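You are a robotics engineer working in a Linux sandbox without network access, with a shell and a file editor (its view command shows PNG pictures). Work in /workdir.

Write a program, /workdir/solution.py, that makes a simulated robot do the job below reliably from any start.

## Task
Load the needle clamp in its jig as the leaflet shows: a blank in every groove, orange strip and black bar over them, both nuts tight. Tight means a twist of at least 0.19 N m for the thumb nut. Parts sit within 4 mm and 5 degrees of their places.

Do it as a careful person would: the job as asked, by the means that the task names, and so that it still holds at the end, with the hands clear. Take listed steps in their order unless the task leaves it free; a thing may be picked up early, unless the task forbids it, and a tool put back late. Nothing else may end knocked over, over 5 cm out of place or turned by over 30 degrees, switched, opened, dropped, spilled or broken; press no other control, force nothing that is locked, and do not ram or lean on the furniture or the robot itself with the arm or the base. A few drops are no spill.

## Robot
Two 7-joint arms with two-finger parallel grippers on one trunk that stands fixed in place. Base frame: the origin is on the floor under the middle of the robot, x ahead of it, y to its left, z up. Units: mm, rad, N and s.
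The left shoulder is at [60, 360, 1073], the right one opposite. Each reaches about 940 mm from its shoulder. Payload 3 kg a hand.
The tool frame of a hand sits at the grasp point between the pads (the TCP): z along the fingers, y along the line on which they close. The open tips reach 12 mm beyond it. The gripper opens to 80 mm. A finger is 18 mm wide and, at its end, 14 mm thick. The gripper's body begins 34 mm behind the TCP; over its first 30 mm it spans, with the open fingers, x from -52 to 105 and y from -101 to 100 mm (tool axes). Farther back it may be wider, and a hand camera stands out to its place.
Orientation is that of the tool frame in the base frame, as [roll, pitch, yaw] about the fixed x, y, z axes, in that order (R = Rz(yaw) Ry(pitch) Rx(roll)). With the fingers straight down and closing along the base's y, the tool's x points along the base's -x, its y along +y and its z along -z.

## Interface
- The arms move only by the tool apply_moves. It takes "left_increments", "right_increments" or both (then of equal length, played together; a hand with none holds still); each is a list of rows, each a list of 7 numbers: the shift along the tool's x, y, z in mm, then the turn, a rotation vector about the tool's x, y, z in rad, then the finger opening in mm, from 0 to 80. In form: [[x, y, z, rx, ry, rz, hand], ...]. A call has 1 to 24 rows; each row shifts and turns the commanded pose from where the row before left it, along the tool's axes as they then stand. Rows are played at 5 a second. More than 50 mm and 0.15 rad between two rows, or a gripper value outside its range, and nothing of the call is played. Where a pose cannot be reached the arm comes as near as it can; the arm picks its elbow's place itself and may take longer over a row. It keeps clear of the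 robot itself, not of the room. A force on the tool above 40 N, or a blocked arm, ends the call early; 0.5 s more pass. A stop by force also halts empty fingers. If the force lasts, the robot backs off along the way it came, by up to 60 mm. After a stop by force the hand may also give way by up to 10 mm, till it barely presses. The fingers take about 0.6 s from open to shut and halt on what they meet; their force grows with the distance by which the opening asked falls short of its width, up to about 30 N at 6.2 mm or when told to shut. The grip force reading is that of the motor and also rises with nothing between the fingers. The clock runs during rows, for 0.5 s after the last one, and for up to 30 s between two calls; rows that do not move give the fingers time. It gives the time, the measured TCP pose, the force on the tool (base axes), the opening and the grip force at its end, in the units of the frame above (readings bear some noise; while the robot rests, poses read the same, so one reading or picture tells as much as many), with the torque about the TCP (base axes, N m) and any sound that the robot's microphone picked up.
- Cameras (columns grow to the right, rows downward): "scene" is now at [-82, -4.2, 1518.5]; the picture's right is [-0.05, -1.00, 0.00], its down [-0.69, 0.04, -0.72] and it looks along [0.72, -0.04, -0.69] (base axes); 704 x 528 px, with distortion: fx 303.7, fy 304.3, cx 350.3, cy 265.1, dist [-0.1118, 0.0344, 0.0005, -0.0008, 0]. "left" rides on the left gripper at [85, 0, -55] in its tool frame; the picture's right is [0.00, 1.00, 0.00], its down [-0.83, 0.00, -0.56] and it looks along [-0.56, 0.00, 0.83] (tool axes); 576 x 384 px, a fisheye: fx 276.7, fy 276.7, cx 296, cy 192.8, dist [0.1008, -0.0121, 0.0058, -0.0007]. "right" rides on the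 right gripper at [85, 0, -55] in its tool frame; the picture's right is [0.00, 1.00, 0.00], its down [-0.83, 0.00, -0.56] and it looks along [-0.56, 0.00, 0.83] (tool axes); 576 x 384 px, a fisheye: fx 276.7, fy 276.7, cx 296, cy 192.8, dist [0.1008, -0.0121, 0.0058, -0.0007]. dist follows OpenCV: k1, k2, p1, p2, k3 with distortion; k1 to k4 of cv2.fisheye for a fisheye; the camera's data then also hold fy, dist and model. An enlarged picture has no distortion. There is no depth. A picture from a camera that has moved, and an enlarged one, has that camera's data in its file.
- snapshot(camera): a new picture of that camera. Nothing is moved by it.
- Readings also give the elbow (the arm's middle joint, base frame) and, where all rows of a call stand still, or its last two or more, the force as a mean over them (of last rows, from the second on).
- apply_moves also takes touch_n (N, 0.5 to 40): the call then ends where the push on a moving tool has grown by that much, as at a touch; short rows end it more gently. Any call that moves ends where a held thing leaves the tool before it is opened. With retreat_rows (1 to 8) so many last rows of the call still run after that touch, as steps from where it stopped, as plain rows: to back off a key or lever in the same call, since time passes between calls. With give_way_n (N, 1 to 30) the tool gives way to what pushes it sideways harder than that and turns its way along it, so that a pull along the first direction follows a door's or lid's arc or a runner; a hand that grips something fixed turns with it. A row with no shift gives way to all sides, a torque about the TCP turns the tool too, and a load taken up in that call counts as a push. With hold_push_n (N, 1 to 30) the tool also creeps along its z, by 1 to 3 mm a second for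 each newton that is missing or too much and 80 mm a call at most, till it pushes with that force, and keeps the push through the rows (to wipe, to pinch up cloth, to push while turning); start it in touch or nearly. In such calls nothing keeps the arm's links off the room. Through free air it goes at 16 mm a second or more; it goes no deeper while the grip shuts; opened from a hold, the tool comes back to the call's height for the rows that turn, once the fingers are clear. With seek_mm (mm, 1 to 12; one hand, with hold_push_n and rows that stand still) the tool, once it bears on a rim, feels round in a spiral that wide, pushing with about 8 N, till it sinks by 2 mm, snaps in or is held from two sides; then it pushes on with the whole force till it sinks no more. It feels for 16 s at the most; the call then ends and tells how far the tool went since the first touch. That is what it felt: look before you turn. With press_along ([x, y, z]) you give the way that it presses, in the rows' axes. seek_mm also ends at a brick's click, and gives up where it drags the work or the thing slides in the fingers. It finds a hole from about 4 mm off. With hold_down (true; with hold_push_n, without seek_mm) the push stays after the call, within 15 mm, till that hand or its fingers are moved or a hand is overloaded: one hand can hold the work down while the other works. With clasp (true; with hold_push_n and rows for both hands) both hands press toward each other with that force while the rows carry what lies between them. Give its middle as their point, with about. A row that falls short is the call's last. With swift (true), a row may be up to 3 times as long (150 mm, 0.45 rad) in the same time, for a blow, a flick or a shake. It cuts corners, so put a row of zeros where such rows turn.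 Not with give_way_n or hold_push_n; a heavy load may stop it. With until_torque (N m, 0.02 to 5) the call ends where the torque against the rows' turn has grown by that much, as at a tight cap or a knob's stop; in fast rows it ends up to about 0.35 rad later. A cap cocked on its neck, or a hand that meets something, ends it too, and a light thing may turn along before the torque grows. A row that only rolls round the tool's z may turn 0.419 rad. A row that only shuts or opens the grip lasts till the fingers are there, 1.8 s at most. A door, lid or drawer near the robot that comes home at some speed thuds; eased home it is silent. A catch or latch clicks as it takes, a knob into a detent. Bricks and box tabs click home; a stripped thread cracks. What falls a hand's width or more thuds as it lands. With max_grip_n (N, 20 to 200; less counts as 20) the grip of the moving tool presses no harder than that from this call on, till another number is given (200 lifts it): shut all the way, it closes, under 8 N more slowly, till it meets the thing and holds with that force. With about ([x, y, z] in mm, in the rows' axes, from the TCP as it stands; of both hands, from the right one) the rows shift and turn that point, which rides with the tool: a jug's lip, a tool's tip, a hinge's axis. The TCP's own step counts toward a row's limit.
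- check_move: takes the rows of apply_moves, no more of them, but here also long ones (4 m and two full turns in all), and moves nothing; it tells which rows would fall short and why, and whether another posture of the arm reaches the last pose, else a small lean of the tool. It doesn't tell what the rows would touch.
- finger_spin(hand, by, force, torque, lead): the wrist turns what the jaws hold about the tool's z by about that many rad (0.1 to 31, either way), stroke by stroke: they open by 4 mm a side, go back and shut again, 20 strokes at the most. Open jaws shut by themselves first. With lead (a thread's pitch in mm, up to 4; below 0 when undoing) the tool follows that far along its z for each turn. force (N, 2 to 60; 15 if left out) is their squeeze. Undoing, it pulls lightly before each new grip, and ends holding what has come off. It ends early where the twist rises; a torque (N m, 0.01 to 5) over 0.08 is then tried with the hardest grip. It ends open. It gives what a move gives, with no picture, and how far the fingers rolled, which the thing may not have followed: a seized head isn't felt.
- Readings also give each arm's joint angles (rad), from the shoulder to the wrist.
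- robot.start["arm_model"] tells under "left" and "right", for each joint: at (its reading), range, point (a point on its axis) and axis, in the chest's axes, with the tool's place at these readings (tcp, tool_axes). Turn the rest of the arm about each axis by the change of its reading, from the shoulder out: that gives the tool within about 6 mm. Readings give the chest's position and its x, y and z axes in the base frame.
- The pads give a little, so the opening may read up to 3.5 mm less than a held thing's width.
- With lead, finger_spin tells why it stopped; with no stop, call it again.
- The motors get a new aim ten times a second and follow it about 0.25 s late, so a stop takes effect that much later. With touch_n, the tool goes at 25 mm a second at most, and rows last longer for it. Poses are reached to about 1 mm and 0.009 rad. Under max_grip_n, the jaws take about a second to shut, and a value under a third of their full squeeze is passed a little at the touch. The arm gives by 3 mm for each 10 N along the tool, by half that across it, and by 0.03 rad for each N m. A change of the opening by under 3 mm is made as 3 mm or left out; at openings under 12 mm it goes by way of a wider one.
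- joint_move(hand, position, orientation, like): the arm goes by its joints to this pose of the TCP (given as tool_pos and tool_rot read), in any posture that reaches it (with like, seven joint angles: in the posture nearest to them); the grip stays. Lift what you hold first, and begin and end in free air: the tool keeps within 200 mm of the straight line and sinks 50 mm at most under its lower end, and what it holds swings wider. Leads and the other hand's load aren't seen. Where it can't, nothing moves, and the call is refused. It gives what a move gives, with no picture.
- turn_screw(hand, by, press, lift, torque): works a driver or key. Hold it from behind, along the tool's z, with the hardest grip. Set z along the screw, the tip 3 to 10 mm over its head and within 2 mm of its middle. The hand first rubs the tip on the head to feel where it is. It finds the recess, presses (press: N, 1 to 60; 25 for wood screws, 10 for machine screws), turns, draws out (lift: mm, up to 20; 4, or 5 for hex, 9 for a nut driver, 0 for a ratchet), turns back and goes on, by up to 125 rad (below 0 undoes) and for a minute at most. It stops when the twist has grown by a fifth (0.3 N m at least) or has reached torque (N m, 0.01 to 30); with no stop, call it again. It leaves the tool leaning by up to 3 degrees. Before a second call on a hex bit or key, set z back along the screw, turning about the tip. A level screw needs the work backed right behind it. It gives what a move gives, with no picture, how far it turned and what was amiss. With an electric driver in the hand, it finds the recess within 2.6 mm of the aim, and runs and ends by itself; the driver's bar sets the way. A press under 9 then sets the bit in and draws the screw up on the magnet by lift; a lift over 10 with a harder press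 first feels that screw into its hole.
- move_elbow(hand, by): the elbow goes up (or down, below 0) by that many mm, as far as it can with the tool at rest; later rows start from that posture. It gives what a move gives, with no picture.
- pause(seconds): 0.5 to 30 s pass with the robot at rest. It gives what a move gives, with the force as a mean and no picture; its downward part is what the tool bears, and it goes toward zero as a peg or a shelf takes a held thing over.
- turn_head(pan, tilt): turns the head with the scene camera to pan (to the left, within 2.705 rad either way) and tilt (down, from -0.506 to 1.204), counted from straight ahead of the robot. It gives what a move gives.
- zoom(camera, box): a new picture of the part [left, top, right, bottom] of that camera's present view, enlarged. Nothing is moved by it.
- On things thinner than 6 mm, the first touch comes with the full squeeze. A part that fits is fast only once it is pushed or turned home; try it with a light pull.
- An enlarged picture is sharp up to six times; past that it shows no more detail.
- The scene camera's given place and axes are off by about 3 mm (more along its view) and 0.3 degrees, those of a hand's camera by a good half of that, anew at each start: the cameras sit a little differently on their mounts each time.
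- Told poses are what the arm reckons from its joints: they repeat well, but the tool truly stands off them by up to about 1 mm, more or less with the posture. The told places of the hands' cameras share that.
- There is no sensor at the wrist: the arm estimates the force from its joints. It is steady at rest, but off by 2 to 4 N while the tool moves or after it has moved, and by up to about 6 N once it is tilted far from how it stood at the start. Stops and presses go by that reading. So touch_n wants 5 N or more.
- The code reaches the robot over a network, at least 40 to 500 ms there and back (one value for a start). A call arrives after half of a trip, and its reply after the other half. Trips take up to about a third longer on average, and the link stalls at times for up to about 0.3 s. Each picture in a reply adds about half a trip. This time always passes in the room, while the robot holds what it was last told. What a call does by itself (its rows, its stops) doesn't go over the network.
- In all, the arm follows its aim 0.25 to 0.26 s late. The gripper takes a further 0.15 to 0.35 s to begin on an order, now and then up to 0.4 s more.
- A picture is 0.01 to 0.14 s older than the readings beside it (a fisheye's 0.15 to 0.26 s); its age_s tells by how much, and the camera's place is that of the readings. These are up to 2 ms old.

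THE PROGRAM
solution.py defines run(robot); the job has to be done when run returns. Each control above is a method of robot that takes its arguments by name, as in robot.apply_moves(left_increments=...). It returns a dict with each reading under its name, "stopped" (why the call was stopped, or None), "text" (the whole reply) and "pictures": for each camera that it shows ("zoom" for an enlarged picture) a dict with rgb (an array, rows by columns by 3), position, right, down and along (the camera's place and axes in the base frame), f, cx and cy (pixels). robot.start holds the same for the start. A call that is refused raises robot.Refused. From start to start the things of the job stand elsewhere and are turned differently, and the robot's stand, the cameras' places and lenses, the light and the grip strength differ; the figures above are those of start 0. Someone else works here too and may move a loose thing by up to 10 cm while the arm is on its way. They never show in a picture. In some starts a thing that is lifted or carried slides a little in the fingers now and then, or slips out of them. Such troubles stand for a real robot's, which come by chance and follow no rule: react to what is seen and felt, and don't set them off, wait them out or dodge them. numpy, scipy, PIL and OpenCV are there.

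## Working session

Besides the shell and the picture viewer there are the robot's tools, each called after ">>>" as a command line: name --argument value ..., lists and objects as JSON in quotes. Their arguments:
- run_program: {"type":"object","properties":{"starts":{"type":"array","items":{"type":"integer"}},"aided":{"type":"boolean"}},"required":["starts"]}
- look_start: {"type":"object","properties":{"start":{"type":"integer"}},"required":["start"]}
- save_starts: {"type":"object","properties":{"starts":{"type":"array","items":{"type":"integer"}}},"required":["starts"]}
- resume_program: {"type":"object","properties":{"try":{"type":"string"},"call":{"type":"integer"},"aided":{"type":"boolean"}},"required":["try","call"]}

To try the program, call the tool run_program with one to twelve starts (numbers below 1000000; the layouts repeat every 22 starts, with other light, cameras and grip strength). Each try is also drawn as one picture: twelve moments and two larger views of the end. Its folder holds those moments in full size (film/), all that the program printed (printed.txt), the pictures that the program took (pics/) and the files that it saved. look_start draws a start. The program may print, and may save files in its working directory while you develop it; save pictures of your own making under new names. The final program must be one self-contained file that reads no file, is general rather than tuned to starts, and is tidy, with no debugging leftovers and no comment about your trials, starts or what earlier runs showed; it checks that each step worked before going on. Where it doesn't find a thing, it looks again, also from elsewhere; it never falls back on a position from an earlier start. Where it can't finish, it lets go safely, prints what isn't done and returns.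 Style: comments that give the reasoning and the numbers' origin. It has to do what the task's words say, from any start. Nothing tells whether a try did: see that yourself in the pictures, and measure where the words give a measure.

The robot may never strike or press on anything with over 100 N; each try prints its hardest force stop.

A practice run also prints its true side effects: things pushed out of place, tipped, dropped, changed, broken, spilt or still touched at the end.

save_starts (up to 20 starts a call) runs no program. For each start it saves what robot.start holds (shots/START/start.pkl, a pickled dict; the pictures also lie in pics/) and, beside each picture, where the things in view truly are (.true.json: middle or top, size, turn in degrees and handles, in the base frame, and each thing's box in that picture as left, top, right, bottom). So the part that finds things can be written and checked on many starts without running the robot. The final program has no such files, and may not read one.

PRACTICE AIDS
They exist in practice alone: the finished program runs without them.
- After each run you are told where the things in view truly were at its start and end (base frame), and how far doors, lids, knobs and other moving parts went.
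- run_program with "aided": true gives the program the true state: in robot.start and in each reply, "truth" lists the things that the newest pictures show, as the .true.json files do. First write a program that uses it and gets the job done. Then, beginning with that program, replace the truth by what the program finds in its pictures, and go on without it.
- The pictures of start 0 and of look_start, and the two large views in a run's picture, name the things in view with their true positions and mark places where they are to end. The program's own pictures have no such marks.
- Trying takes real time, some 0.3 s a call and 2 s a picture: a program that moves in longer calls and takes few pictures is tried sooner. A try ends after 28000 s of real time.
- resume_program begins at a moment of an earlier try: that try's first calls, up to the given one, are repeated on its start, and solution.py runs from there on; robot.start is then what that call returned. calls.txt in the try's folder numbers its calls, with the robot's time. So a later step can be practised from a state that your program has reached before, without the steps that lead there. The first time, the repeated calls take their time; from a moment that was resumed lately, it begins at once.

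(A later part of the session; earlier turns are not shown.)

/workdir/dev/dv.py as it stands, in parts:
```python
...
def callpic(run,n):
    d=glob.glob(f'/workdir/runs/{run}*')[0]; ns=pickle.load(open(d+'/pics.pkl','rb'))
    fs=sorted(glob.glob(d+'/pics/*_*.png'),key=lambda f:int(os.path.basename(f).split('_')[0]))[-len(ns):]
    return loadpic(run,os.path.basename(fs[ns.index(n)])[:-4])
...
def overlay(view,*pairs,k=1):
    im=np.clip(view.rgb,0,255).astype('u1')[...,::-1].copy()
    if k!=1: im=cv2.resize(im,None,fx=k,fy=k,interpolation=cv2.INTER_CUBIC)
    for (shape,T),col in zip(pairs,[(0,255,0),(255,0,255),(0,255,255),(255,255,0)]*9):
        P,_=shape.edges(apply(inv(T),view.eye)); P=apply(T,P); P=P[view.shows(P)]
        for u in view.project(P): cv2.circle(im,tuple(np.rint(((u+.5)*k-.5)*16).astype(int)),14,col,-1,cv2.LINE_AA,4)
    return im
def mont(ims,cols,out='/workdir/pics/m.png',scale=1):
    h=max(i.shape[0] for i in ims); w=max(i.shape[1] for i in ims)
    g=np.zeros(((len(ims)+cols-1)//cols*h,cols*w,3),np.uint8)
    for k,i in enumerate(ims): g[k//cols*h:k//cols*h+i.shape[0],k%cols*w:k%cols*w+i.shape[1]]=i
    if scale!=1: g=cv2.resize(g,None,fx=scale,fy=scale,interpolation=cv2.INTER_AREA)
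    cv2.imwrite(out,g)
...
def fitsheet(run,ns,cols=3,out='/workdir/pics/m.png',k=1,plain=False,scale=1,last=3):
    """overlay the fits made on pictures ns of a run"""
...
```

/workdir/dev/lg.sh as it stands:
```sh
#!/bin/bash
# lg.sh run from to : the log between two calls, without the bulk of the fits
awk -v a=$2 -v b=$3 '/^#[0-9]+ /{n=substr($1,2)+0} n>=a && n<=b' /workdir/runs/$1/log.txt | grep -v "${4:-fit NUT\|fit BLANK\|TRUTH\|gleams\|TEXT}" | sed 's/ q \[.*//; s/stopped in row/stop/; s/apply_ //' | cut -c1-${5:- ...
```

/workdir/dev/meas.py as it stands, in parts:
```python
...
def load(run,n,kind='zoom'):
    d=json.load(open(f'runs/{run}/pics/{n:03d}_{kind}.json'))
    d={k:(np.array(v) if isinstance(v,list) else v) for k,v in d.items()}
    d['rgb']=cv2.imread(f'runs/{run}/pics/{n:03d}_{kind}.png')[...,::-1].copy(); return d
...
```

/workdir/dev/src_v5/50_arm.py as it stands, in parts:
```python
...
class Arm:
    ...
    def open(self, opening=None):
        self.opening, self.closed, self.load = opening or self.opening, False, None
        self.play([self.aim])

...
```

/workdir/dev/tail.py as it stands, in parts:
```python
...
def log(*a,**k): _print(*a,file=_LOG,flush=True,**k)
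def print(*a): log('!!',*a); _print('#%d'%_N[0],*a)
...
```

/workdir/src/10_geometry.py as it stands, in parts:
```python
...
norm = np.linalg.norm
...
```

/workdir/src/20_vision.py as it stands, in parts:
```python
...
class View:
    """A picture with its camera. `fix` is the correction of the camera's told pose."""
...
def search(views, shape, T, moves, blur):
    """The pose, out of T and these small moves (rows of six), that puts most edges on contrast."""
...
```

>>> run_program --starts '[88,89,90,91,92,93,94,95,96,97,98,99]'

```text
start 88: the program ran to its end; ended at 1088 s after 440 calls; force stops 0; side effects: none; picture: runs/031_start88/film.png
truly, at the start (base frame, mm): grooved clamp jaw middle [639.0, -316.0, 761.0], turned -78.0 degrees; needle blank middle [709.0, 307.0, 762.0], turned -90.0 degrees; needle blank middle [710.0, 289.0, 762.0], turned -90.0 degrees; needle blank middle [711.0, 271.0, 762.0], turned -90.0 degrees; needle blank middle [708.0, 253.0, 762.0], turned -90.0 degrees; needle blank middle [709.0, 235.0, 762.0], turned -90.0 degrees; needle blank middle [710.0, 217.0, 762.0], turned -90.0 degrees; needle blank middle [708.0, 199.0, 762.0], turned -90.0 degrees; needle blank middle [709.0, 181.0, 762.0], turned -90.0 degrees; needle blank middle [710.0, 163.0, 762.0], turned -90.0 degrees; needle blank middle [708.0, 145.0, 762.0], turned -90.0 degrees; pressure strip middle [748.0, -381.0, 763.0], turned -95.0 degrees; clamp bar middle [807.0, -386.0, 765.0], turned -95.0 degrees; thumb nut middle [877.0, -288.0, 746.0], turned -110.0 degrees; thumb nut middle [899.0, -339.0, 746.0], turned -83.0 degrees; blank pallet middle [709.0, 226.0, 752.0], turned -90.0 degrees
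truly, at the end (base frame, mm): grooved clamp jaw middle [817.0, -49.0, 771.0], turned -90.0 degrees; needle blank middle [776.0, -131.0, 764.0], turned -90.0 degrees; needle blank middle [777.0, -113.0, 764.0], turned -90.0 degrees; needle blank middle [776.0, -95.0, 764.0], turned -90.0 degrees; needle blank middle [776.0, -77.0, 764.0], turned -90.0 degrees; needle blank middle [776.0, -59.0, 764.0], turned 90.0 degrees; needle blank middle [776.0, -41.0, 764.0], turned -90.0 degrees; needle blank middle [777.0, -23.0, 764.0], turned -90.0 degrees; needle blank middle [776.0, -5.0, 764.0], turned -90.0 degrees; needle blank middle [777.0, 13.0, 764.0], turned -90.0 degrees; needle blank middle [776.0, 31.0, 764.0], turned -90.0 degrees; pressure strip middle [808.0, -49.0, 768.0], turned -90.0 degrees; clamp bar middle [808.0, -49.0, 776.0], turned -90.0 degrees; thumb nut middle [808.0, -159.0, 787.0], turned -131.0 degrees; thumb nut middle [808.0, 61.0, 787.0], turned -105.0 degrees; blank pallet middle [709.0, 226.0, 752.0], turned -90.0 degrees
#280 Mishap: the nut 1 is not where it was.
#440 The clamp is loaded. The nuts took 0.29 and 0.27 N m.

start 89: the program ran to its end; ended at 1147 s after 436 calls; force stops 0; side effects: none; picture: runs/031_start89/film.png
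truly, at the start (base frame, mm): grooved clamp jaw middle [623.0, -386.0, 761.0], turned -93.0 degrees; needle blank middle [672.0, 339.0, 762.0], turned -64.0 degrees; needle blank middle [681.0, 323.0, 762.0], turned -64.0 degrees; needle blank middle [690.0, 307.0, 762.0], turned -64.0 degrees; needle blank middle [696.0, 290.0, 762.0], turned -64.0 degrees; needle blank middle [705.0, 275.0, 762.0], turned -64.0 degrees; needle blank middle [714.0, 259.0, 762.0], turned -64.0 degrees; needle blank middle [720.0, 242.0, 762.0], turned -64.0 degrees; needle blank middle [729.0, 226.0, 762.0], turned -64.0 degrees; needle blank middle [738.0, 211.0, 762.0], turned -64.0 degrees; needle blank middle [744.0, 194.0, 762.0], turned -64.0 degrees; pressure strip middle [718.0, -319.0, 763.0], turned -85.0 degrees; clamp bar middle [778.0, -314.0, 765.0], turned -85.0 degrees; thumb nut middle [851.0, -274.0, 746.0], turned -97.0 degrees; thumb nut middle [907.0, -269.0, 746.0], turned -80.0 degrees; blank pallet middle [709.0, 267.0, 752.0], turned -64.0 degrees
truly, at the end (base frame, mm): grooved clamp jaw middle [816.0, -50.0, 771.0], turned -90.0 degrees; needle blank middle [777.0, -131.0, 764.0], turned -90.0 degrees; needle blank middle [777.0, -113.0, 764.0], turned -90.0 degrees; needle blank middle [776.0, -95.0, 764.0], turned -90.0 degrees; needle blank middle [777.0, -77.0, 764.0], turned -90.0 degrees; needle blank middle [777.0, -59.0, 764.0], turned -90.0 degrees; needle blank middle [776.0, -41.0, 764.0], turned -91.0 degrees; needle blank middle [777.0, -23.0, 764.0], turned -90.0 degrees; needle blank middle [777.0, -5.0, 764.0], turned -90.0 degrees; needle blank middle [777.0, 13.0, 764.0], turned -90.0 degrees; needle blank middle [777.0, 31.0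, 764.0], turned -90.0 degrees; pressure strip middle [807.0, -50.0, 768.0], turned -90.0 degrees; clamp bar middle [807.0, -49.0, 776.0], turned -90.0 degrees; thumb nut middle [807.0, -160.0, 787.0], turned -117.0 degrees; thumb nut middle [807.0, 60.0, 787.0], turned -100.0 degrees; blank pallet middle [709.0, 266.0, 752.0], turned -64.0 degrees
#39 right stopped in row 5 (right hand): the held thing left the tool; the commanded pose is now the measured one
#39 Mishap: the right hand didn't get where it was sent (stopped in row 5 (right hand): the held thing left the tool; the commanded pose is now the measured one).
#46 Mishap: the jaw is not where it was.
#436 The clamp is loaded. The nuts took 0.24 and 0.22 N m.

start 90: the program ran to its end; ended at 549 s after 263 calls; force stops 0; side effects: none; picture: runs/031_start90/film.png
truly, at the start (base frame, mm): grooved clamp jaw middle [613.0, -396.0, 761.0], turned -79.0 degrees; needle blank middle [799.0, 318.0, 762.0], turned -88.0 degrees; needle blank middle [800.0, 300.0, 762.0], turned -88.0 degrees; needle blank middle [802.0, 282.0, 762.0], turned -88.0 degrees; needle blank middle [801.0, 264.0, 762.0], turned -88.0 degrees; needle blank middle [802.0, 246.0, 762.0], turned -88.0 degrees; needle blank middle [804.0, 228.0, 762.0], turned -88.0 degrees; needle blank middle [803.0, 210.0, 762.0], turned -88.0 degrees; needle blank middle [805.0, 192.0, 762.0], turned -88.0 degrees; needle blank middle [806.0, 174.0, 762.0], turned -88.0 degrees; needle blank middle [805.0, 156.0, 762.0], turned -88.0 degrees; pressure strip middle [734.0, -316.0, 763.0], turned -94.0 degrees; clamp bar middle [794.0, -320.0, 765.0], turned -94.0 degrees; thumb nut middle [904.0, -159.0, 746.0], turned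 -104.0 degrees; thumb nut middle [902.0, -345.0, 746.0], turned -92.0 degrees; strip rest middle [764.0, -318.0, 750.0], turned -94.0 degrees
truly, at the end (base frame, mm): grooved clamp jaw middle [816.0, -50.0, 771.0], turned -90.0 degrees; needle blank middle [777.0, -131.0, 763.0], turned -90.0 degrees; needle blank middle [776.0, -113.0, 763.0], turned -90.0 degrees; needle blank middle [778.0, -95.0, 763.0], turned -90.0 degrees; needle blank middle [777.0, -77.0, 763.0], turned -90.0 degrees; needle blank middle [777.0, -59.0, 763.0], turned -90.0 degrees; needle blank middle [777.0, -41.0, 763.0], turned -90.0 degrees; needle blank middle [778.0, -23.0, 763.0], turned 90.0 degrees; needle blank middle [777.0, -5.0, 763.0], turned -90.0 degrees; needle blank middle [777.0, 13.0, 763.0], turned -90.0 degrees; needle blank middle [777.0, 31.0, 763.0], turned -90.0 degrees; pressure strip middle [808.0, -50.0, 768.0], turned -90.0 degrees; clamp bar middle [808.0, -50.0, 776.0], turned -90.0 degrees; thumb nut middle [904.0, -159.0, 746.0], turned -104.0 degrees; thumb nut middle [902.0, -345.0, 746.0], turned -92.0 degrees; strip rest middle [764.0, -318.0, 750.0], turned -94.0 degrees
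#235 Mishap: there is no room to take the nut 0.
#240 Mishap: there is no room to take the nut 0.
#245 Mishap: there is no room to take the nut 0.
#250 Mishap: there is no room to take the nut 0.
#255 Mishap: there is no room to take the nut 0.
#260 Mishap: there is no room to take the nut 0.
#260 Stopped: there is no room to take the nut 0.
#263 Not done: nut 0 is not in place; nut 1 is not in place; nut 0 is not tight; nut 1 is not tight.

start 91: the program ran to its end; ended at 1075 s after 417 calls; force stops 0; side effects: none; picture: runs/031_start91/film.png
truly, at the start (base frame, mm): grooved clamp jaw middle [599.0, -357.0, 761.0], turned -82.0 degrees; needle blank middle [632.0, 301.0, 762.0], turned -58.0 degrees; needle blank middle [643.0, 286.0, 762.0], turned -58.0 degrees; needle blank middle [653.0, 271.0, 762.0], turned -58.0 degrees; needle blank middle [661.0, 255.0, 762.0], turned -58.0 degrees; needle blank middle [672.0, 240.0, 762.0], turned -58.0 degrees; needle blank middle [682.0, 226.0, 762.0], turned -58.0 degrees; needle blank middle [690.0, 209.0, 762.0], turned -58.0 degrees; needle blank middle [700.0, 195.0, 762.0], turned -58.0 degrees; needle blank middle [711.0, 180.0, 762.0], turned -58.0 degrees; needle blank middle [719.0, 164.0, 762.0], turned -58.0 degrees; pressure strip middle [723.0, -358.0, 763.0], turned -92.0 degrees; clamp bar middle [783.0, -360.0, 765.0], turned -92.0 degrees; thumb nut middle [845.0, -298.0, 746.0], turned -90.0 degrees; thumb nut middle [892.0, -275.0, 746.0], turned -82.0 degrees; strip rest middle [753.0, -359.0, 750.0], turned -92.0 degrees
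truly, at the end (base frame, mm): grooved clamp jaw middle [816.0, -50.0, 771.0], turned -90.0 degrees; needle blank middle [776.0, -131.0, 764.0], turned 90.0 degrees; needle blank middle [776.0, -113.0, 764.0], turned -90.0 degrees; needle blank middle [776.0, -95.0, 764.0], turned -90.0 degrees; needle blank middle [777.0, -77.0, 764.0], turned -91.0 degrees; needle blank middle [777.0, -59.0, 764.0], turned 90.0 degrees; needle blank middle [775.0, -41.0, 764.0], turned -90.0 degrees; needle blank middle [777.0, -23.0, 764.0], turned 90.0 degrees; needle blank middle [776.0, -5.0, 764.0], turned -90.0 degrees; needle blank middle [777.0, 13.0, 764.0], turned -90.0 degrees; needle blank middle [775.0, 31.0, 764.0], turned -90.0 degrees; pressure strip middle [807.0, -51.0, 768.0], turned -90.0 degrees; clamp bar middle [807.0, -50.0, 776.0], turned -90.0 degrees; thumb nut middle [807.0, 60.0, 787.0], turned -119.0 degrees; thumb nut middle [807.0, -160.0, 787.0], turned -111.0 degrees; blank pallet middle [676.0, 233.0, 752.0], turned -58.0 degrees
#417 The clamp is loaded. The nuts took 0.43 and 0.46 N m.

start 92: the program ran to its end; ended at 1508 s after 587 calls; force stops 0; side effects: none; picture: runs/031_start92/film.png
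truly, at the start (base frame, mm): grooved clamp jaw middle [632.0, -376.0, 761.0], turned -102.0 degrees; needle blank middle [753.0, 361.0, 762.0], turned -98.0 degrees; needle blank middle [751.0, 343.0, 762.0], turned -98.0 degrees; needle blank middle [750.0, 325.0, 762.0], turned -98.0 degrees; needle blank middle [745.0, 307.0, 762.0], turned -98.0 degrees; needle blank middle [743.0, 289.0, 762.0], turned -98.0 degrees; needle blank middle [742.0, 271.0, 762.0], turned -98.0 degrees; needle blank middle [737.0, 254.0, 762.0], turned -98.0 degrees; needle blank middle [736.0, 236.0, 762.0], turned -98.0 degrees; needle blank middle [734.0, 218.0, 762.0], turned -98.0 degrees; needle blank middle [730.0, 200.0, 762.0], turned -98.0 degrees; pressure strip middle [737.0, -356.0, 763.0], turned -86.0 degrees; clamp bar middle [797.0, -352.0, 765.0], turned -86.0 degrees; thumb nut middle [929.0, -276.0, 746.0], turned -104.0 degrees; thumb nut middle [879.0, -311.0, 746.0], turned -79.0 degrees; blank pallet middle [742.0, 280.0, 752.0], turned -98.0 degrees
truly, at the end (base frame, mm): grooved clamp jaw middle [816.0, -50.0, 771.0], turned -90.0 degrees; needle blank middle [777.0, -131.0, 764.0], turned -90.0 degrees; needle blank middle [776.0, -113.0, 764.0], turned -90.0 degrees; needle blank middle [777.0, -95.0, 764.0], turned -90.0 degrees; needle blank middle [777.0, -77.0, 764.0], turned -90.0 degrees; needle blank middle [776.0, -59.0, 764.0], turned -90.0 degrees; needle blank middle [777.0, -41.0, 764.0], turned -90.0 degrees; needle blank middle [777.0, -23.0, 764.0], turned -90.0 degrees; needle blank middle [777.0, -5.0, 764.0], turned -90.0 degrees; needle blank middle [777.0, 13.0, 764.0], turned -90.0 degrees; needle blank middle [776.0,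 31.0, 764.0], turned -90.0 degrees; pressure strip middle [807.0, -50.0, 768.0], turned -90.0 degrees; clamp bar middle [807.0, -50.0, 776.0], turned -91.0 degrees; thumb nut middle [807.0, 60.0, 787.0], turned -133.0 degrees; thumb nut middle [807.0, -160.0, 787.0], turned -106.0 degrees; blank pallet middle [742.0, 280.0, 752.0], turned -98.0 degrees
#287 left stopped in row 5 (left hand): the held thing left the tool; the commanded pose is now the measured one
#287 Mishap: the nut 1 slipped out of the left hand.
#348 Mishap: nut 1 won't go over its stud.
#399 Mishap: nut 1 won't go over its stud.
#529 Mishap: nut 0 doesn't go down its thread.
#587 The clamp is loaded. The nuts took 0.32 and 0.34 N m.

start 93: the program ran to its end; ended at 1111 s after 407 calls; force stops 0; side effects: none; picture: runs/031_start93/film.png
truly, at the start (base frame, mm): grooved clamp jaw middle [643.0, -288.0, 761.0], turned -91.0 degrees; needle blank middle [639.0, 316.0, 762.0], turned -58.0 degrees; needle blank middle [649.0, 301.0, 762.0], turned -58.0 degrees; needle blank middle [660.0, 287.0, 762.0], turned -58.0 degrees; needle blank middle [668.0, 270.0, 762.0], turned -58.0 degrees; needle blank middle [678.0, 255.0, 762.0], turned -58.0 degrees; needle blank middle [689.0, 241.0, 762.0], turned -58.0 degrees; needle blank middle [696.0, 224.0, 762.0], turned -58.0 degrees; needle blank middle [707.0, 210.0, 762.0], turned -58.0 degrees; needle blank middle [717.0, 195.0, 762.0], turned -58.0 degrees; needle blank middle [725.0, 179.0, 762.0], turned -58.0 degrees; pressure strip middle [735.0, -354.0, 763.0], turned -77.0 degrees; clamp bar middle [794.0, -341.0, 765.0], turned -77.0 degrees; thumb nut middle [904.0, -280.0, 746.0], turned -64.0 degrees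; thumb nut middle [925.0, -372.0, 746.0], turned -78.0 degrees; blank pallet middle [683.0, 248.0, 752.0], turned -58.0 degrees
truly, at the end (base frame, mm): grooved clamp jaw middle [816.0, -50.0, 771.0], turned -90.0 degrees; needle blank middle [778.0, -131.0, 764.0], turned -90.0 degrees; needle blank middle [777.0, -113.0, 764.0], turned -90.0 degrees; needle blank middle [778.0, -95.0, 764.0], turned -90.0 degrees; needle blank middle [777.0, -77.0, 764.0], turned -90.0 degrees; needle blank middle [776.0, -59.0, 764.0], turned -90.0 degrees; needle blank middle [777.0, -41.0, 764.0], turned -90.0 degrees; needle blank middle [778.0, -23.0, 764.0], turned -90.0 degrees; needle blank middle [777.0, -5.0, 764.0], turned -90.0 degrees; needle blank middle [777.0, 13.0, 764.0], turned -90.0 degrees; needle blank middle [776.0, 31.0, 764.0], turned -90.0 degrees; pressure strip middle [807.0, -51.0, 768.0], turned -90.0 degrees; clamp bar middle [807.0, -50.0, 776.0], turned -90.0 degrees; thumb nut middle [807.0, -160.0, 787.0], turned -91.0 degrees; thumb nut middle [807.0, 60.0, 787.0], turned -102.0 degrees; blank pallet middle [683.0, 248.0, 752.0], turned -58.0 degrees
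#407 The clamp is loaded. The nuts took 0.31 and 0.42 N m.

start 94: the program ran to its end; ended at 572 s after 254 calls; force stops 0; side effects: none; picture: runs/031_start94/film.png
truly, at the start (base frame, mm): grooved clamp jaw middle [654.0, -393.0, 761.0], turned -86.0 degrees; needle blank middle [800.0, 351.0, 762.0], turned -107.0 degrees; needle blank middle [796.0, 334.0, 762.0], turned -107.0 degrees; needle blank middle [792.0, 316.0, 762.0], turned -107.0 degrees; needle blank middle [785.0, 299.0, 762.0], turned -107.0 degrees; needle blank middle [781.0, 282.0, 762.0], turned -107.0 degrees; needle blank middle [776.0, 264.0, 762.0], turned -107.0 degrees; needle blank middle [769.0, 248.0, 762.0], turned -107.0 degrees; needle blank middle [765.0, 230.0, 762.0], turned -107.0 degrees; needle blank middle [761.0, 213.0, 762.0], turned -107.0 degrees; needle blank middle [754.0, 196.0, 762.0], turned -107.0 degrees; pressure strip middle [756.0, -337.0, 763.0], turned -91.0 degrees; clamp bar middle [815.0, -338.0, 765.0], turned -91.0 degrees; thumb nut middle [936.0, -271.0, 746.0], turned -96.0 degrees; thumb nut middle [910.0, -333.0, 746.0], turned -93.0 degrees; blank pallet middle [778.0, 273.0, 752.0], turned -107.0 degrees
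truly, at the end (base frame, mm): grooved clamp jaw middle [816.0, -50.0, 771.0], turned -90.0 degrees; needle blank middle [778.0, -132.0, 763.0], turned -90.0 degrees; needle blank middle [778.0, -113.0, 763.0], turned -90.0 degrees; needle blank middle [778.0, -95.0, 763.0], turned -90.0 degrees; needle blank middle [777.0, -78.0, 763.0], turned -90.0 degrees; needle blank middle [776.0, -59.0, 763.0], turned -90.0 degrees; needle blank middle [776.0, -41.0, 763.0], turned -90.0 degrees; needle blank middle [777.0, -23.0, 763.0], turned -90.0 degrees; needle blank middle [777.0, -6.0, 763.0], turned -90.0 degrees; needle blank middle [777.0, 12.0, 763.0], turned -90.0 degrees; needle blank middle [777.0, 31.0, 763.0], turned -90.0 degrees; pressure strip middle [808.0, -51.0, 768.0], turned -90.0 degrees; clamp bar middle [807.0, -50.0, 776.0], turned -90.0 degrees; thumb nut middle [983.0, -199.0, 746.0], turned -102.0 degrees; thumb nut middle [910.0, -333.0, 746.0], turned -93.0 degrees; blank pallet middle [778.0, 273.0, 752.0], turned -107.0 degrees
#227 Mishap: the nut 0 is not where it was.
#237 Mishap: there is no room to take the nut 0.
#240 Mishap: there is no room to take the nut 0.
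#243 Mishap: there is no room to take the nut 0.
#246 Mishap: there is no room to take the nut 0.
#252 Mishap: there is no room to take the nut 0.
#252 Stopped: there is no room to take the nut 0.
#254 Not done: nut 0 is not in place; nut 1 is not in place; nut 0 is not tight; nut 1 is not tight.

start 95: the program ran to its end; ended at 1095 s after 426 calls; force stops 0; side effects: none; picture: runs/031_start95/film.png
truly, at the start (base frame, mm): grooved clamp jaw middle [649.0, -374.0, 761.0], turned -89.0 degrees; needle blank middle [667.0, 305.0, 762.0], turned -67.0 degrees; needle blank middle [675.0, 289.0, 762.0], turned -67.0 degrees; needle blank middle [683.0, 273.0, 762.0], turned -67.0 degrees; needle blank middle [688.0, 255.0, 762.0], turned -67.0 degrees; needle blank middle [696.0, 239.0, 762.0], turned -67.0 degrees; needle blank middle [704.0, 223.0, 762.0], turned -67.0 degrees; needle blank middle [709.0, 206.0, 762.0], turned -67.0 degrees; needle blank middle [717.0, 189.0, 762.0], turned -67.0 degrees; needle blank middle [725.0, 173.0, 762.0], turned -67.0 degrees; needle blank middle [730.0, 156.0, 762.0], turned -67.0 degrees; pressure strip middle [749.0, -347.0, 763.0], turned -96.0 degrees; clamp bar middle [809.0, -353.0, 765.0], turned -96.0 degrees; thumb nut middle [922.0, -210.0, 746.0], turned -94.0 degrees; thumb nut middle [916.0, -329.0, 746.0], turned -91.0 degrees; blank pallet middle [700.0, 231.0, 752.0], turned -67.0 degrees
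truly, at the end (base frame, mm): grooved clamp jaw middle [816.0, -50.0, 771.0], turned -90.0 degrees; needle blank middle [777.0, -131.0, 764.0], turned -90.0 degrees; needle blank middle [776.0, -113.0, 764.0], turned -90.0 degrees; needle blank middle [776.0, -95.0, 764.0], turned -90.0 degrees; needle blank middle [777.0, -77.0, 764.0], turned -90.0 degrees; needle blank middle [776.0, -59.0, 764.0], turned -90.0 degrees; needle blank middle [776.0, -41.0, 764.0], turned -90.0 degrees; needle blank middle [776.0, -23.0, 764.0], turned -90.0 degrees; needle blank middle [776.0, -5.0, 764.0], turned -90.0 degrees; needle blank middle [776.0, 13.0, 764.0], turned -90.0 degrees; needle blank middle [777.0, 31.0, 764.0], turned -90.0 degrees; pressure strip middle [807.0, -50.0, 768.0], turned -90.0 degrees; clamp bar middle [807.0, -49.0, 776.0], turned -90.0 degrees; thumb nut middle [807.0, 60.0, 787.0], turned -119.0 degrees; thumb nut middle [807.0, -160.0, 787.0], turned -117.0 degrees; blank pallet middle [700.0, 231.0, 752.0], turned -67.0 degrees
#211 right stopped in row 5 (right hand): the held thing left the tool; the commanded pose is now the measured one
#211 Mishap: the bar slipped out of the right hand.
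#426 The clamp is loaded. The nuts took 0.33 and 0.40 N m.

start 96: the program ran to its end; ended at 1058 s after 415 calls; force stops 0; side effects: none; picture: runs/031_start96/film.png
truly, at the start (base frame, mm): grooved clamp jaw middle [635.0, -288.0, 761.0], turned -76.0 degrees; needle blank middle [678.0, 317.0, 762.0], turned -94.0 degrees; needle blank middle [677.0, 299.0, 762.0], turned -94.0 degrees; needle blank middle [677.0, 281.0, 762.0], turned -94.0 degrees; needle blank middle [674.0, 263.0, 762.0], turned -94.0 degrees; needle blank middle [674.0, 245.0, 762.0], turned -94.0 degrees; needle blank middle [674.0, 227.0, 762.0], turned -94.0 degrees; needle blank middle [671.0, 209.0, 762.0], turned -94.0 degrees; needle blank middle [670.0, 191.0, 762.0], turned -94.0 degrees; needle blank middle [670.0, 173.0, 762.0], turned -94.0 degrees; needle blank middle [667.0, 155.0, 762.0], turned -94.0 degrees; pressure strip middle [739.0, -352.0, 763.0], turned -89.0 degrees; clamp bar middle [799.0, -351.0, 765.0], turned -89.0 degrees; thumb nut middle [865.0, -262.0, 746.0], turned -75.0 degrees; thumb nut middle [880.0, -356.0, 746.0], turned -97.0 degrees; blank pallet middle [673.0, 236.0, 752.0], turned -94.0 degrees
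truly, at the end (base frame, mm): grooved clamp jaw middle [816.0, -50.0, 771.0], turned -90.0 degrees; needle blank middle [777.0, -130.0, 764.0], turned -90.0 degrees; needle blank middle [777.0, -112.0, 764.0], turned -90.0 degrees; needle blank middle [777.0, -94.0, 764.0], turned -90.0 degrees; needle blank middle [777.0, -76.0, 764.0], turned -90.0 degrees; needle blank middle [776.0, -58.0, 764.0], turned -90.0 degrees; needle blank middle [777.0, -40.0, 764.0], turned -90.0 degrees; needle blank middle [778.0, -22.0, 764.0], turned -90.0 degrees; needle blank middle [777.0, -4.0, 764.0], turned -90.0 degrees; needle blank middle [778.0, 13.0, 764.0], turned -90.0 degrees; needle blank middle [776.0, 31.0, 764.0], turned -90.0 degrees; pressure strip middle [807.0, -50.0, 768.0], turned -90.0 degrees; clamp bar middle [807.0, -49.0, 776.0], turned -90.0 degrees; thumb nut middle [807.0, -160.0, 787.0], turned -103.0 degrees; thumb nut middle [807.0, 60.0, 787.0], turned -127.0 degrees; blank pallet middle [673.0, 235.0, 752.0], turned -94.0 degrees
#415 The clamp is loaded. The nuts took 0.38 and 0.34 N m.

start 97: the program ran to its end; ended at 1365 s after 536 calls; force stops 0; side effects: none; picture: runs/031_start97/film.png
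truly, at the start (base frame, mm): grooved clamp jaw middle [648.0, -401.0, 761.0], turned -91.0 degrees; needle blank middle [702.0, 313.0, 762.0], turned -98.0 degrees; needle blank middle [701.0, 295.0, 762.0], turned -98.0 degrees; needle blank middle [699.0, 277.0, 762.0], turned -98.0 degrees; needle blank middle [695.0, 259.0, 762.0], turned -98.0 degrees; needle blank middle [694.0, 241.0, 762.0], turned -98.0 degrees; needle blank middle [692.0, 223.0, 762.0], turned -98.0 degrees; needle blank middle [688.0, 206.0, 762.0], turned -98.0 degrees; needle blank middle [687.0, 188.0, 762.0], turned -98.0 degrees; needle blank middle [685.0, 170.0, 762.0], turned -98.0 degrees; needle blank middle [681.0, 152.0, 762.0], turned -98.0 degrees; pressure strip middle [744.0, -357.0, 763.0], turned -91.0 degrees; clamp bar middle [804.0, -358.0, 765.0], turned -91.0 degrees; thumb nut middle [884.0, -275.0, 746.0], turned -62.0 degrees; thumb nut middle [943.0, -336.0, 746.0], turned -98.0 degrees; blank pallet middle [693.0, 232.0, 752.0], turned -98.0 degrees
truly, at the end (base frame, mm): grooved clamp jaw middle [816.0, -50.0, 771.0], turned -90.0 degrees; needle blank middle [776.0, -131.0, 764.0], turned -90.0 degrees; needle blank middle [777.0, -113.0, 764.0], turned -90.0 degrees; needle blank middle [777.0, -95.0, 764.0], turned -90.0 degrees; needle blank middle [776.0, -77.0, 764.0], turned -90.0 degrees; needle blank middle [775.0, -59.0, 764.0], turned -90.0 degrees; needle blank middle [776.0, -41.0, 764.0], turned -90.0 degrees; needle blank middle [776.0, -23.0, 764.0], turned -90.0 degrees; needle blank middle [777.0, -5.0, 764.0], turned -90.0 degrees; needle blank middle [776.0, 13.0, 764.0], turned -90.0 degrees; needle blank middle [776.0, 31.0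, 764.0], turned -90.0 degrees; pressure strip middle [807.0, -49.0, 768.0], turned -90.0 degrees; clamp bar middle [807.0, -49.0, 776.0], turned -90.0 degrees; thumb nut middle [807.0, -160.0, 787.0], turned -87.0 degrees; thumb nut middle [807.0, 60.0, 787.0], turned -121.0 degrees; blank pallet middle [693.0, 233.0, 752.0], turned -98.0 degrees
#365 Mishap: nut 0 doesn't go down its thread.
#536 The clamp is loaded. The nuts took 0.26 and 0.23 N m.

start 98: the program ran to its end; ended at 1069 s after 416 calls; force stops 0; side effects: none; picture: runs/031_start98/film.png
truly, at the start (base frame, mm): grooved clamp jaw middle [635.0, -396.0, 761.0], turned -106.0 degrees; needle blank middle [811.0, 368.0, 762.0], turned -112.0 degrees; needle blank middle [805.0, 351.0, 762.0], turned -112.0 degrees; needle blank middle [799.0, 334.0, 762.0], turned -112.0 degrees; needle blank middle [790.0, 318.0, 762.0], turned -112.0 degrees; needle blank middle [784.0, 301.0, 762.0], turned -112.0 degrees; needle blank middle [778.0, 284.0, 762.0], turned -112.0 degrees; needle blank middle [770.0, 268.0, 762.0], turned -112.0 degrees; needle blank middle [764.0, 251.0, 762.0], turned -112.0 degrees; needle blank middle [758.0, 234.0, 762.0], turned -112.0 degrees; needle blank middle [749.0, 218.0, 762.0], turned -112.0 degrees; pressure strip middle [742.0, -381.0, 763.0], turned -90.0 degrees; clamp bar middle [802.0, -381.0, 765.0], turned -90.0 degrees; thumb nut middle [870.0, -276.0, 746.0], turned -95.0 degrees; thumb nut middle [881.0, -348.0, 746.0], turned -75.0 degrees; strip rest middle [772.0, -381.0, 750.0], turned -90.0 degrees
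truly, at the end (base frame, mm): grooved clamp jaw middle [816.0, -50.0, 771.0], turned -90.0 degrees; needle blank middle [775.0, -131.0, 764.0], turned -90.0 degrees; needle blank middle [776.0, -113.0, 764.0], turned -90.0 degrees; needle blank middle [776.0, -95.0, 764.0], turned -90.0 degrees; needle blank middle [776.0, -77.0, 764.0], turned -90.0 degrees; needle blank middle [776.0, -59.0, 764.0], turned -90.0 degrees; needle blank middle [775.0, -41.0, 764.0], turned -90.0 degrees; needle blank middle [777.0, -23.0, 764.0], turned -90.0 degrees; needle blank middle [776.0, -5.0, 764.0], turned 91.0 degrees; needle blank middle [776.0, 12.0, 764.0], turned -90.0 degrees; needle blank middle [776.0, 30.0, 764.0], turned -90.0 degrees; pressure strip middle [807.0, -51.0, 768.0], turned -90.0 degrees; clamp bar middle [807.0, -50.0, 776.0], turned -90.0 degrees; thumb nut middle [807.0, -160.0, 787.0], turned -119.0 degrees; thumb nut middle [807.0, 60.0, 787.0], turned -113.0 degrees; strip rest middle [772.0, -381.0, 750.0], turned -90.0 degrees
#267 Mishap: the nut 1 is not where it was.
#416 The clamp is loaded. The nuts took 0.30 and 0.27 N m.

start 99: the program ran to its end; ended at 1142 s after 400 calls; force stops 0; side effects: none; picture: runs/031_start99/film.png
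truly, at the start (base frame, mm): grooved clamp jaw middle [616.0, -376.0, 761.0], turned -85.0 degrees; needle blank middle [767.0, 324.0, 762.0], turned -98.0 degrees; needle blank middle [765.0, 306.0, 762.0], turned -98.0 degrees; needle blank middle [764.0, 288.0, 762.0], turned -98.0 degrees; needle blank middle [760.0, 270.0, 762.0], turned -98.0 degrees; needle blank middle [758.0, 252.0, 762.0], turned -98.0 degrees; needle blank middle [757.0, 234.0, 762.0], turned -98.0 degrees; needle blank middle [752.0, 217.0, 762.0], turned -98.0 degrees; needle blank middle [751.0, 199.0, 762.0], turned -98.0 degrees; needle blank middle [750.0, 181.0, 762.0], turned -98.0 degrees; needle blank middle [745.0, 163.0, 762.0], turned -98.0 degrees; pressure strip middle [733.0, -400.0, 763.0], turned -75.0 degrees; clamp bar middle [791.0, -384.0, 765.0], turned -75.0 degrees; thumb nut middle [902.0, -191.0, 746.0], turned -116.0 degrees; thumb nut middle [876.0, -321.0, 746.0], turned -79.0 degrees; blank pallet middle [757.0, 243.0, 752.0], turned -98.0 degrees
truly, at the end (base frame, mm): grooved clamp jaw middle [816.0, -50.0, 771.0], turned -90.0 degrees; needle blank middle [776.0, -131.0, 764.0], turned -90.0 degrees; needle blank middle [777.0, -113.0, 764.0], turned -90.0 degrees; needle blank middle [777.0, -95.0, 764.0], turned -90.0 degrees; needle blank middle [777.0, -77.0, 764.0], turned -90.0 degrees; needle blank middle [777.0, -59.0, 764.0], turned -90.0 degrees; needle blank middle [777.0, -41.0, 764.0], turned -90.0 degrees; needle blank middle [777.0, -22.0, 764.0], turned -90.0 degrees; needle blank middle [777.0, -4.0, 764.0], turned -90.0 degrees; needle blank middle [777.0, 13.0, 764.0], turned -90.0 degrees; needle blank middle [776.0, 32.0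, 764.0], turned -90.0 degrees; pressure strip middle [808.0, -50.0, 768.0], turned -90.0 degrees; clamp bar middle [807.0, -49.0, 776.0], turned -90.0 degrees; thumb nut middle [807.0, 60.0, 787.0], turned -142.0 degrees; thumb nut middle [807.0, -160.0, 787.0], turned -103.0 degrees; blank pallet middle [757.0, 243.0, 752.0], turned -98.0 degrees
#400 The clamp is loaded. The nuts took 0.35 and 0.31 N m.
```

```bash
cd /workdir && grep "find_in ('nut\|checkpoint fetch\|checkpoint install" runs/031_start90/log.txt | head -14; dev/lg.sh 031_start90 228 236 "TRUTH\|TEXT" | head -14; echo; grep "find_in ('nut" runs/031_start94/log.txt | tail -12 | head -7
```

```text
   find_in ('nut 0', 15, True, '[ 908.27 -159.18  738.72] [0. 0. 0.]')
   find_in ('nut 1', 15, True, '[ 905.33 -346.18  738.72] [0. 0. 0.]')
== checkpoint install_jaw call 37 real 322 s
== checkpoint install_strip call 193 real 729 s
== checkpoint install_bar call 216 real 799 s
== checkpoint fetch_nut_nut0 call 233 real 857 s
== checkpoint fetch_nut_nut0 call 235 real 863 s
   find_in ('nut 0', 237, True, '[ 903.72 -160.15  739.01] [0. 0. 0.]')
== checkpoint fetch_nut_nut0 call 240 real 879 s
   find_in ('nut 0', 242, True, '[ 903.73 -159.77  739.01] [0. 0. 0.]')
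== checkpoint fetch_nut_nut0 call 245 real 896 s
   find_in ('nut 0', 247, True, '[ 903.65 -160.18  739.01] [0. 0. 0.]')
== checkpoint fetch_nut_nut0 call 250 real 910 s
   find_in ('nut 0', 252, True, '[ 903.65 -160.16  739.01] [0. 0. 0.]')
#228 t477 r rows20 {'touch_n': 9.0} -> [808.  -30.6 789.8] w27.6 g43 F[0.7 0.4 0.1] 
#229 t478 r rows1  -> [807.9 -31.5 789.9] w38.4 g0 F[0.8 1.  0.5] 
#230 t479 r rows3  -> [808.2 -30.7 859.6] w38.4 g0 F[1.3 1.4 0.5] 
#231 t485 r rows24  -> [700.4 -40.2 857.2] w79.9 g0 F[ 0.4  0.4 -1. ] 
#232 t490 r rows22  -> [719.5 -49.6 854.2] w79.9 g0 F[-0.9  0.9 -1. ] 
   fit shape [233] [816.   -50.05 749.11] [-0.1   0.07 -0.05] q0.87 moved [-0.02  0.04  0.51] 140:0.98 1926:0.86 138:0.96
   fit BAR [233] [807.16 -49.73 770.32] [-0.07  0.18 -0.01] q0.78 moved [ 0.36 -0.65 -0.  ] 384:0.78
== checkpoint fetch_nut_nut0 call 233 real 857 s
#234 t494 r rows8  -> [ 904.8 -159.6  799.5] w38.4 g0 F[-0.1  1.6 -0.9] 
   fit NUT [235] [ 903.29 -160.04  739.11] [ 0.03 -0.03 -0.  ] q0.98 moved [0.02 0.14 0.  ] 184:0.98
!! Mishap: there is no room to take the nut 0.
== checkpoint fetch_nut_nut0 call 235 real 863 s
#236 t496 r rows6  -> [ 787.9 -158.6  853.4] w79.7 g0 F[-0.8  0.6 -0.6] 
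   fit NUT [238] [ 903.88 -160.16  738.48] [-0.  0.  0.] q0.95 moved [ 0.55 -0.12 -0.53] 187:0.96

   find_in ('nut 0', 17, True, '[ 940.52 -270.78  739.76] [0. 0. 0.]')
   find_in ('nut 1', 17, True, '[ 914.52 -333.05  739.76] [0. 0. 0.]')
   find_in ('nut 0', 229, True, '[ 983.92 -197.83  739.58] [0. 0. 0.]')
   find_in ('nut 0', 233, True, '[ 977.23 -198.09  756.62] [ -0.04 152.66   0.01]')
   find_in ('nut 0', 239, True, '[ 983.53 -198.25  744.35] [  44.56    0.29 -173.66]')
   find_in ('nut 0', 242, True, '[ 983.53 -198.18  744.34] [  44.52    0.14 -174.05]')
   find_in ('nut 0', 245, True, '[ 983.28 -198.09  744.38] [  44.79    0.33 -173.5 ]')
```

```bash
cd /workdir && python - <<'EOF'
exec(open('/workdir/dev/dv.py').read())
ns=pickle.load(open('runs/031_start94/pics.pkl','rb')); print(ns[-16:])
a=cv2.imread('runs/031_start94/pics/000_scene.png')[120:330,250:600]
mont([cv2.resize(a,None,fx=1.65,fy=1.65,interpolation=cv2.INTER_CUBIC),overlay(View(callpic('031_start94',[n for n in ns if 237<n<=240][0])))],2)
EOF
```

```text
[233, 234, 235, 236, 237, 239, 240, 242, 243, 245, 246, 248, 249, 250, 251, 252]
```

View /workdir/pics/m.png

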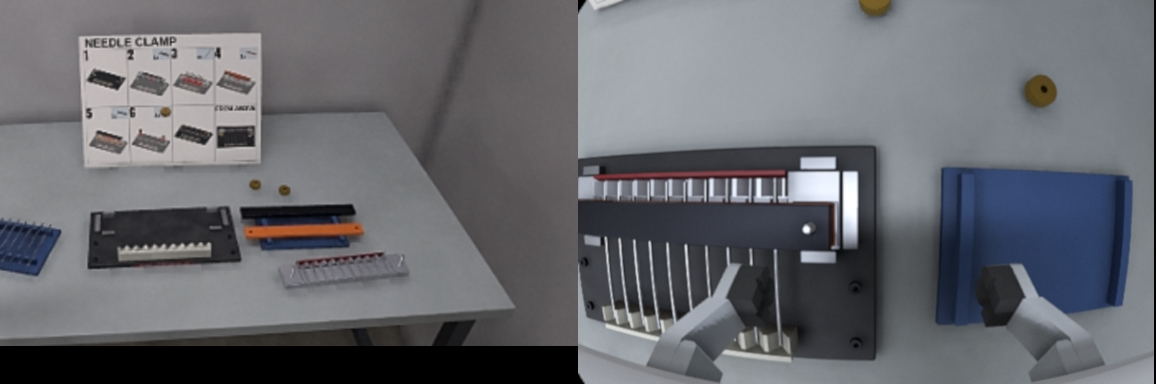

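```bash
cd /workdir && python - <<'EOF'
import glob,re,numpy as np
n=0
for f in sorted(glob.glob('runs/*/log.txt')):
    L=open(f).read().split('\n'); calls=[l for l in L if l.startswith('#')]
    if len(calls)<100 or not calls[0].startswith('#1 '): continue
    n+=1; last={}; fell=set(); pend=None; hand=None
    for l in L:
        m=re.search(r"find_in \('([a-z]+(?: \d)?)', \d+, True, '\[([^\]]*)\]",l)
        if m:
            p=np.array(m[2].split(),float)
            if pend and pend[0]==m[1]:
                print(f[5:-8],m[1],'first',last.get(m[1]),'hand',pend[1],'->',p.round(),'dist %.0f'%np.linalg.norm(p+(0,0,6)-(60,-360,1073))); pend=None
            last.setdefault(m[1],p.round())
        h=re.search(r'-> \[([^\]]*)\]',l) if l.startswith('#') else None
        if h: hand=np.array(h[1].split(),float).round()
        m=re.search(r'the ([a-z]+(?: \d)?) slipped|dropped ([a-z]+(?: \d)?) near',l)
        if m: fell.add(m[1] or m[2])
        m=re.search(r'Mishap: the ([a-z]+(?: \d)?) is not where it was',l)
        if m and m[1] not in fell: pend=(m[1],hand); fell.add(m[1])
print(n)
EOF
```

```text
020_start2 pallet first [798. 236. 740.] hand [804. 233. 803.] -> [802. 271. 738.] dist 1028
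020_start22 strip first [ 749. -382.  759.] hand [ 749. -367.  846.] -> [ 748. -382.  759.] dist 754
020_start25 pallet first [678. 233. 740.] hand [677. 228. 806.] -> [678. 233. 740.] dist 917
020_start25 strip first [ 724. -358.  760.] hand [ 723. -342.  846.] -> [ 724. -358.  759.] dist 732
020_start3 strip first [ 724. -356.  760.] hand [ 724. -342.  847.] -> [ 725. -358.  759.] dist 733
020_start8 strip first [ 741. -351.  760.] hand [ 740. -337.  846.] -> [ 740. -352.  759.] dist 747
020_start9 pallet first [697. 263. 739.] hand [706. 347. 805.] -> [691. 233. 740.] dist 925
024_start3 strip first [ 723. -357.  761.] hand [806. -50. 883.] -> [808. -46. 774.] dist 863
026_start54 strip first [ 743. -382.  761.] hand [ 742. -382.  870.] -> [ 751. -358.  759.] dist 756
026_start54 nut 0 first [ 874. -276.  740.] hand [ 867. -277.  801.] -> [ 930. -339.  740.] dist 930
027_start66 bar first [ 808. -385.  759.] hand [ 807. -386.  869.] -> [ 801. -514.  762.] dist 816
027_start71 nut 0 first [ 906. -280.  740.] hand [637. -50. 799.] -> [597.  33. 740.] dist 742
031_start88 nut 1 first [ 897. -339.  740.] hand [ 595. -117.  801.] -> [ 661. -163.  740.] dist 712
031_start89 jaw first [ 625. -385.  740.] hand [ 623. -385.  850.] -> [ 606. -384.  741.] dist 637
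031_start94 nut 0 first [ 941. -271.  740.] hand [ 937. -271.  801.] -> [ 984. -198.  740.] dist 994
031_start98 nut 1 first [ 884. -347.  741.] hand [ 592. -114.  804.] -> [ 574. -190.  742.] dist 632
57
```

```bash
cd /workdir && f(){ awk -v a=$2 -v b=$3 '/^#[0-9]+ /{n=substr($1,2)+0} n>=a && n<=b' runs/$1/log.txt | grep "see_nut\|touch_n\|finger\|Mishap" | sed "s/ q \[.*//; s/stopped in row.*/stop/; s/apply_ //; s/{'touch_n': 7.0}//; s/'lead.*}//; s/ TEXT//; s/ t[0-9]* / /" | cut -c1-100; }; f 031_start92 300 325; echo ...; f 031_start92 400 425 | head -24; echo; f 031_start92 505 545; echo; f 031_start97 335 385
```

```text
   see_nut [-0.1  -0.34 28.88]
#305 l rows20  -> [810.   58.4 805.5] w24.6 g31 F[ 2.6  0.2 -0.8] stop
   see_nut [ 0.66 -0.68 28.95]
#309 l rows20  -> [810.1  58.8 805.6] w24.6 g31 F[3.2 0.6 0.9] stop
   see_nut [ 0.52 -0.23 28.24]
#313 l rows19  -> [810.6  58.8 805.5] w24.6 g32 F[ 4.  -0.8 -2.2] stop
   see_nut [ 0.8  -0.45 28.44]
#317 l rows19  -> [810.1  58.5 805.7] w24.6 g31 F[ 2.1 -0.8 -1.3] stop
   see_nut [ 0.5  -0.61 26.73]
#321 l rows18  -> [810.4  59.4 805.6] w24.6 g30 F[ 0.8 -1.5  0.6] stop
   see_nut [ 0.27  0.19 27.24]
#325 l rows18  -> [810.3  58.5 805.6] w24.6 g31 F[ 1.6 -0.6  0.7] stop
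...
#402 l rows24  -> [ 595.2 -112.   752.7] w24.7 g31 F[ 0.3 -0.2  0.3] 
#403 l rows2  -> [ 595.3 -111.8  752.7] w24.7 g31 F[1.6 1.  0. ] stop
#409 l rows17  -> [ 594.9 -112.7  753.3] w37.7 g0 F[ 3.2 -2.3 -1.1] 
   see_nut [-0.69 -0.44 27.86]
#415 l rows19  -> [809.4  59.2 804.3] w24.6 g30 F[1.3 1.1 1. ] stop
   see_nut [ 0.54 -0.21 28.64]
#419 l rows19  -> [809.6  59.2 804.4] w24.6 g31 F[ 1.5 -0.4  0.3] stop
   see_nut [ 0.7  -0.32 28.77]
#423 l rows19  -> [809.2  59.3 804.1] w24.6 g31 F[ 0.6  0.5 -1.3] stop
   see_nut [ 0.21 -0.29 28.76]

   see_nut [-1.38 -0.21  1.39]
   see_nut [-1.35 -0.31  1.36]
#524 r rows17  -> [ 807.1 -159.1  795.8] w37.5 g0 F[ 0.   0.  -1.4] 
#525 finger r rows0 {'by': 11.670985373378466,  -> [ 805.9 -160.7  795.5] w38.7 g0 F[-0.8 -0.7 -2.7]
    fingers rolled: 2.129 | strokes: 4 | stopped: the twist at the wrist rose to the torque asked fo
   see_nut [-1.75  0.42  1.92]
#528 r rows17  -> [ 807.1 -159.8  795.5] w38.7 g0 F[ 0.1 -1.8 -2.6] 
#529 finger r rows0 {'by': -6.283185307179586,  -> [ 807.  -159.7  795.7] w38.6 g0 F[-0.9 -0.7 -1.4]
    fingers rolled: -1.117 | strokes: 4 | stopped: the twist at the wrist rose to the torque asked f
!! Mishap: nut 0 doesn't go down its thread.
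   see_nut [-0.77 -0.03  0.91]
#532 r rows17  -> [ 807.7 -161.   796.6] w38.6 g0 F[ 0.1 -1.4 -2.4] 

   see_nut [-1.95 -0.63  1.46]
   see_nut [-1.72 -0.61  1.16]
#360 r rows17  -> [ 807.8 -159.6  797.1] w39.8 g0 F[ 0.3 -1.3  1.6] 
#361 finger r rows0 {'by': 10.426292654542074,  -> [ 806.4 -160.1  796.7] w38.9 g0 F[0.9 0.1 1.1] th
    fingers rolled: 1.815 | strokes: 4 | stopped: the twist at the wrist rose to the torque asked fo
   see_nut [-1.91 -0.22  1.29]
#364 r rows18  -> [ 807.3 -160.1  796.8] w38.9 g0 F[ 2.1 -1.  -1.1] 
#365 finger r rows0 {'by': -6.283185307179586,  -> [ 806.5 -160.2  797.7] w38.7 g0 F[ 1.3 -0.8  0. ]
    fingers rolled: -6.283 | strokes: 3 torque [0.17, 0.1, -0.11]
!! Mishap: nut 0 doesn't go down its thread.
   see_nut [-1.24 -0.47  1.78]
   see_nut [-1.37 -0.43  1.96]
#371 r rows17  -> [ 807.7 -160.2  797.3] w38.7 g0 F[ 0.3 -0.5 -0.3] 
#372 finger r rows0 {'by': 15.461355259960571,  -> [ 806.5 -160.   797. ] w38.9 g0 F[ 0.7  0.4 -0.4]
    fingers rolled: 11.676 | strokes: 9 torque [0.08, 0.14, -0.08]
   see_nut [-1.3  -0.15  0.83]
#376 r rows18  -> [ 808.5 -160.7  797.1] w38.9 g0 F[ 1.2  0.2 -1.3] 
```

```bash
cd /workdir && python - <<'EOF'
import glob,re,numpy as np
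np.set_printoptions(precision=2,suppress=True,linewidth=150)
R=[]
for f in sorted(glob.glob('runs/02[4-9]*/log.txt')+glob.glob('runs/03*/log.txt')):
    L=open(f).read().split('\n'); on=False
    for l in L:
        if 'checkpoint tighten' in l: on=True
        elif 'checkpoint' in l: on=False
        if on and 'see_nut' in l:
            R.append((f[5:-8],np.array(l.split('[')[1].strip(' ]').split(),float))); on=False
A=np.array([r[1] for r in R]); print(len(A),A.mean(0),A.std(0),np.corrcoef(A[:,0],A[:,2])[0,1],np.polyfit(A[:,0],A[:,2],1))
for k in (0,0.4,0.6,0.85): z=A[:,2]+k*A[:,0]; print(k,'%.2f %.2f'%(z.mean(),z.std()),np.sort(z)[[0,1,-3,-2,-1]])
EOF
awk '/^#[0-9]+ /{n=substr($1,2)+0} n>=426 && n<=452' runs/031_start92/log.txt | grep "see_nut\|touch_n\|finger\|Mishap" | sed "s/ q \[.*//; s/stopped in row.*/stop/; s/apply_ //; s/{'touch_n': 7.0}//; s/'lead.*}//; s/ TEXT//; s/ t[0-9]* / /" | cut -c1-90; grep "find_in ('nut 1" runs/031_start92/log.txt | cut -c1-100
python - <<'EOF'
exec(open('/workdir/dev/dv.py').read())
ns=pickle.load(open('runs/031_start92/pics.pkl','rb'))
sel=[[n for n in ns if n<k][-1] for k in (309,419)]+[[n for n in ns if n<530][-1]]; print(sel)
fitsheet('031_start92',sel,3,last=2,scale=0.8)
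EOF
```

```text
44 [-1.24 -0.03  0.69] [0.54 0.49 0.41] -0.3337279263426887 [-0.25  0.38]
0 0.69 0.41 [-0.25 -0.12  1.42  1.46  1.78]
0.4 0.20 0.39 [-0.73 -0.65  0.72  0.84  1.28]
0.6 -0.05 0.43 [-1.05 -0.98  0.45  0.56  1.04]
0.85 -0.36 0.50 [-1.54 -1.31  0.22  0.26  0.73]
#427 l rows19  -> [809.8  59.1 805.1] w24.6 g31 F[ 2.4  1.4 -0.6] stop
   see_nut [ 0.38 -0.3  28.01]
#431 l rows19  -> [809.9  58.8 804.8] w24.6 g31 F[1.6 0.7 0.2] stop
   see_nut [ 0.49 -0.51 28.33]
#435 l rows19  -> [809.7  58.9 805. ] w24.6 g31 F[ 0.5  1.6 -1.5] stop
   see_nut [ 0.65 -0.2  27.9 ]
#439 l rows19  -> [809.4  59.4 804.5] w24.6 g31 F[ 2.3 -1.1 -1.2] stop
   see_nut [ 0.85  0.09 28.08]
#443 l rows19  -> [810.2  58.9 805.4] w24.6 g31 F[0.  0.3 0. ] stop
   see_nut [ 0.51 -0.44 28.51]
#447 l rows19  -> [809.5  59.3 804.6] w24.6 g31 F[ 1.8  1.6 -0.1] stop
   see_nut [ 0.69 -1.2  28.75]
   see_nut [ 0.86  0.21 28.11]
   find_in ('nut 1', 17, True, '[ 935.79 -275.56  738.84] [0. 0. 0.]')
   find_in ('nut 1', 292, True, '[ 593.14 -113.12  738.27] [0. 0. 0.]')
[307, 417, 527]
```

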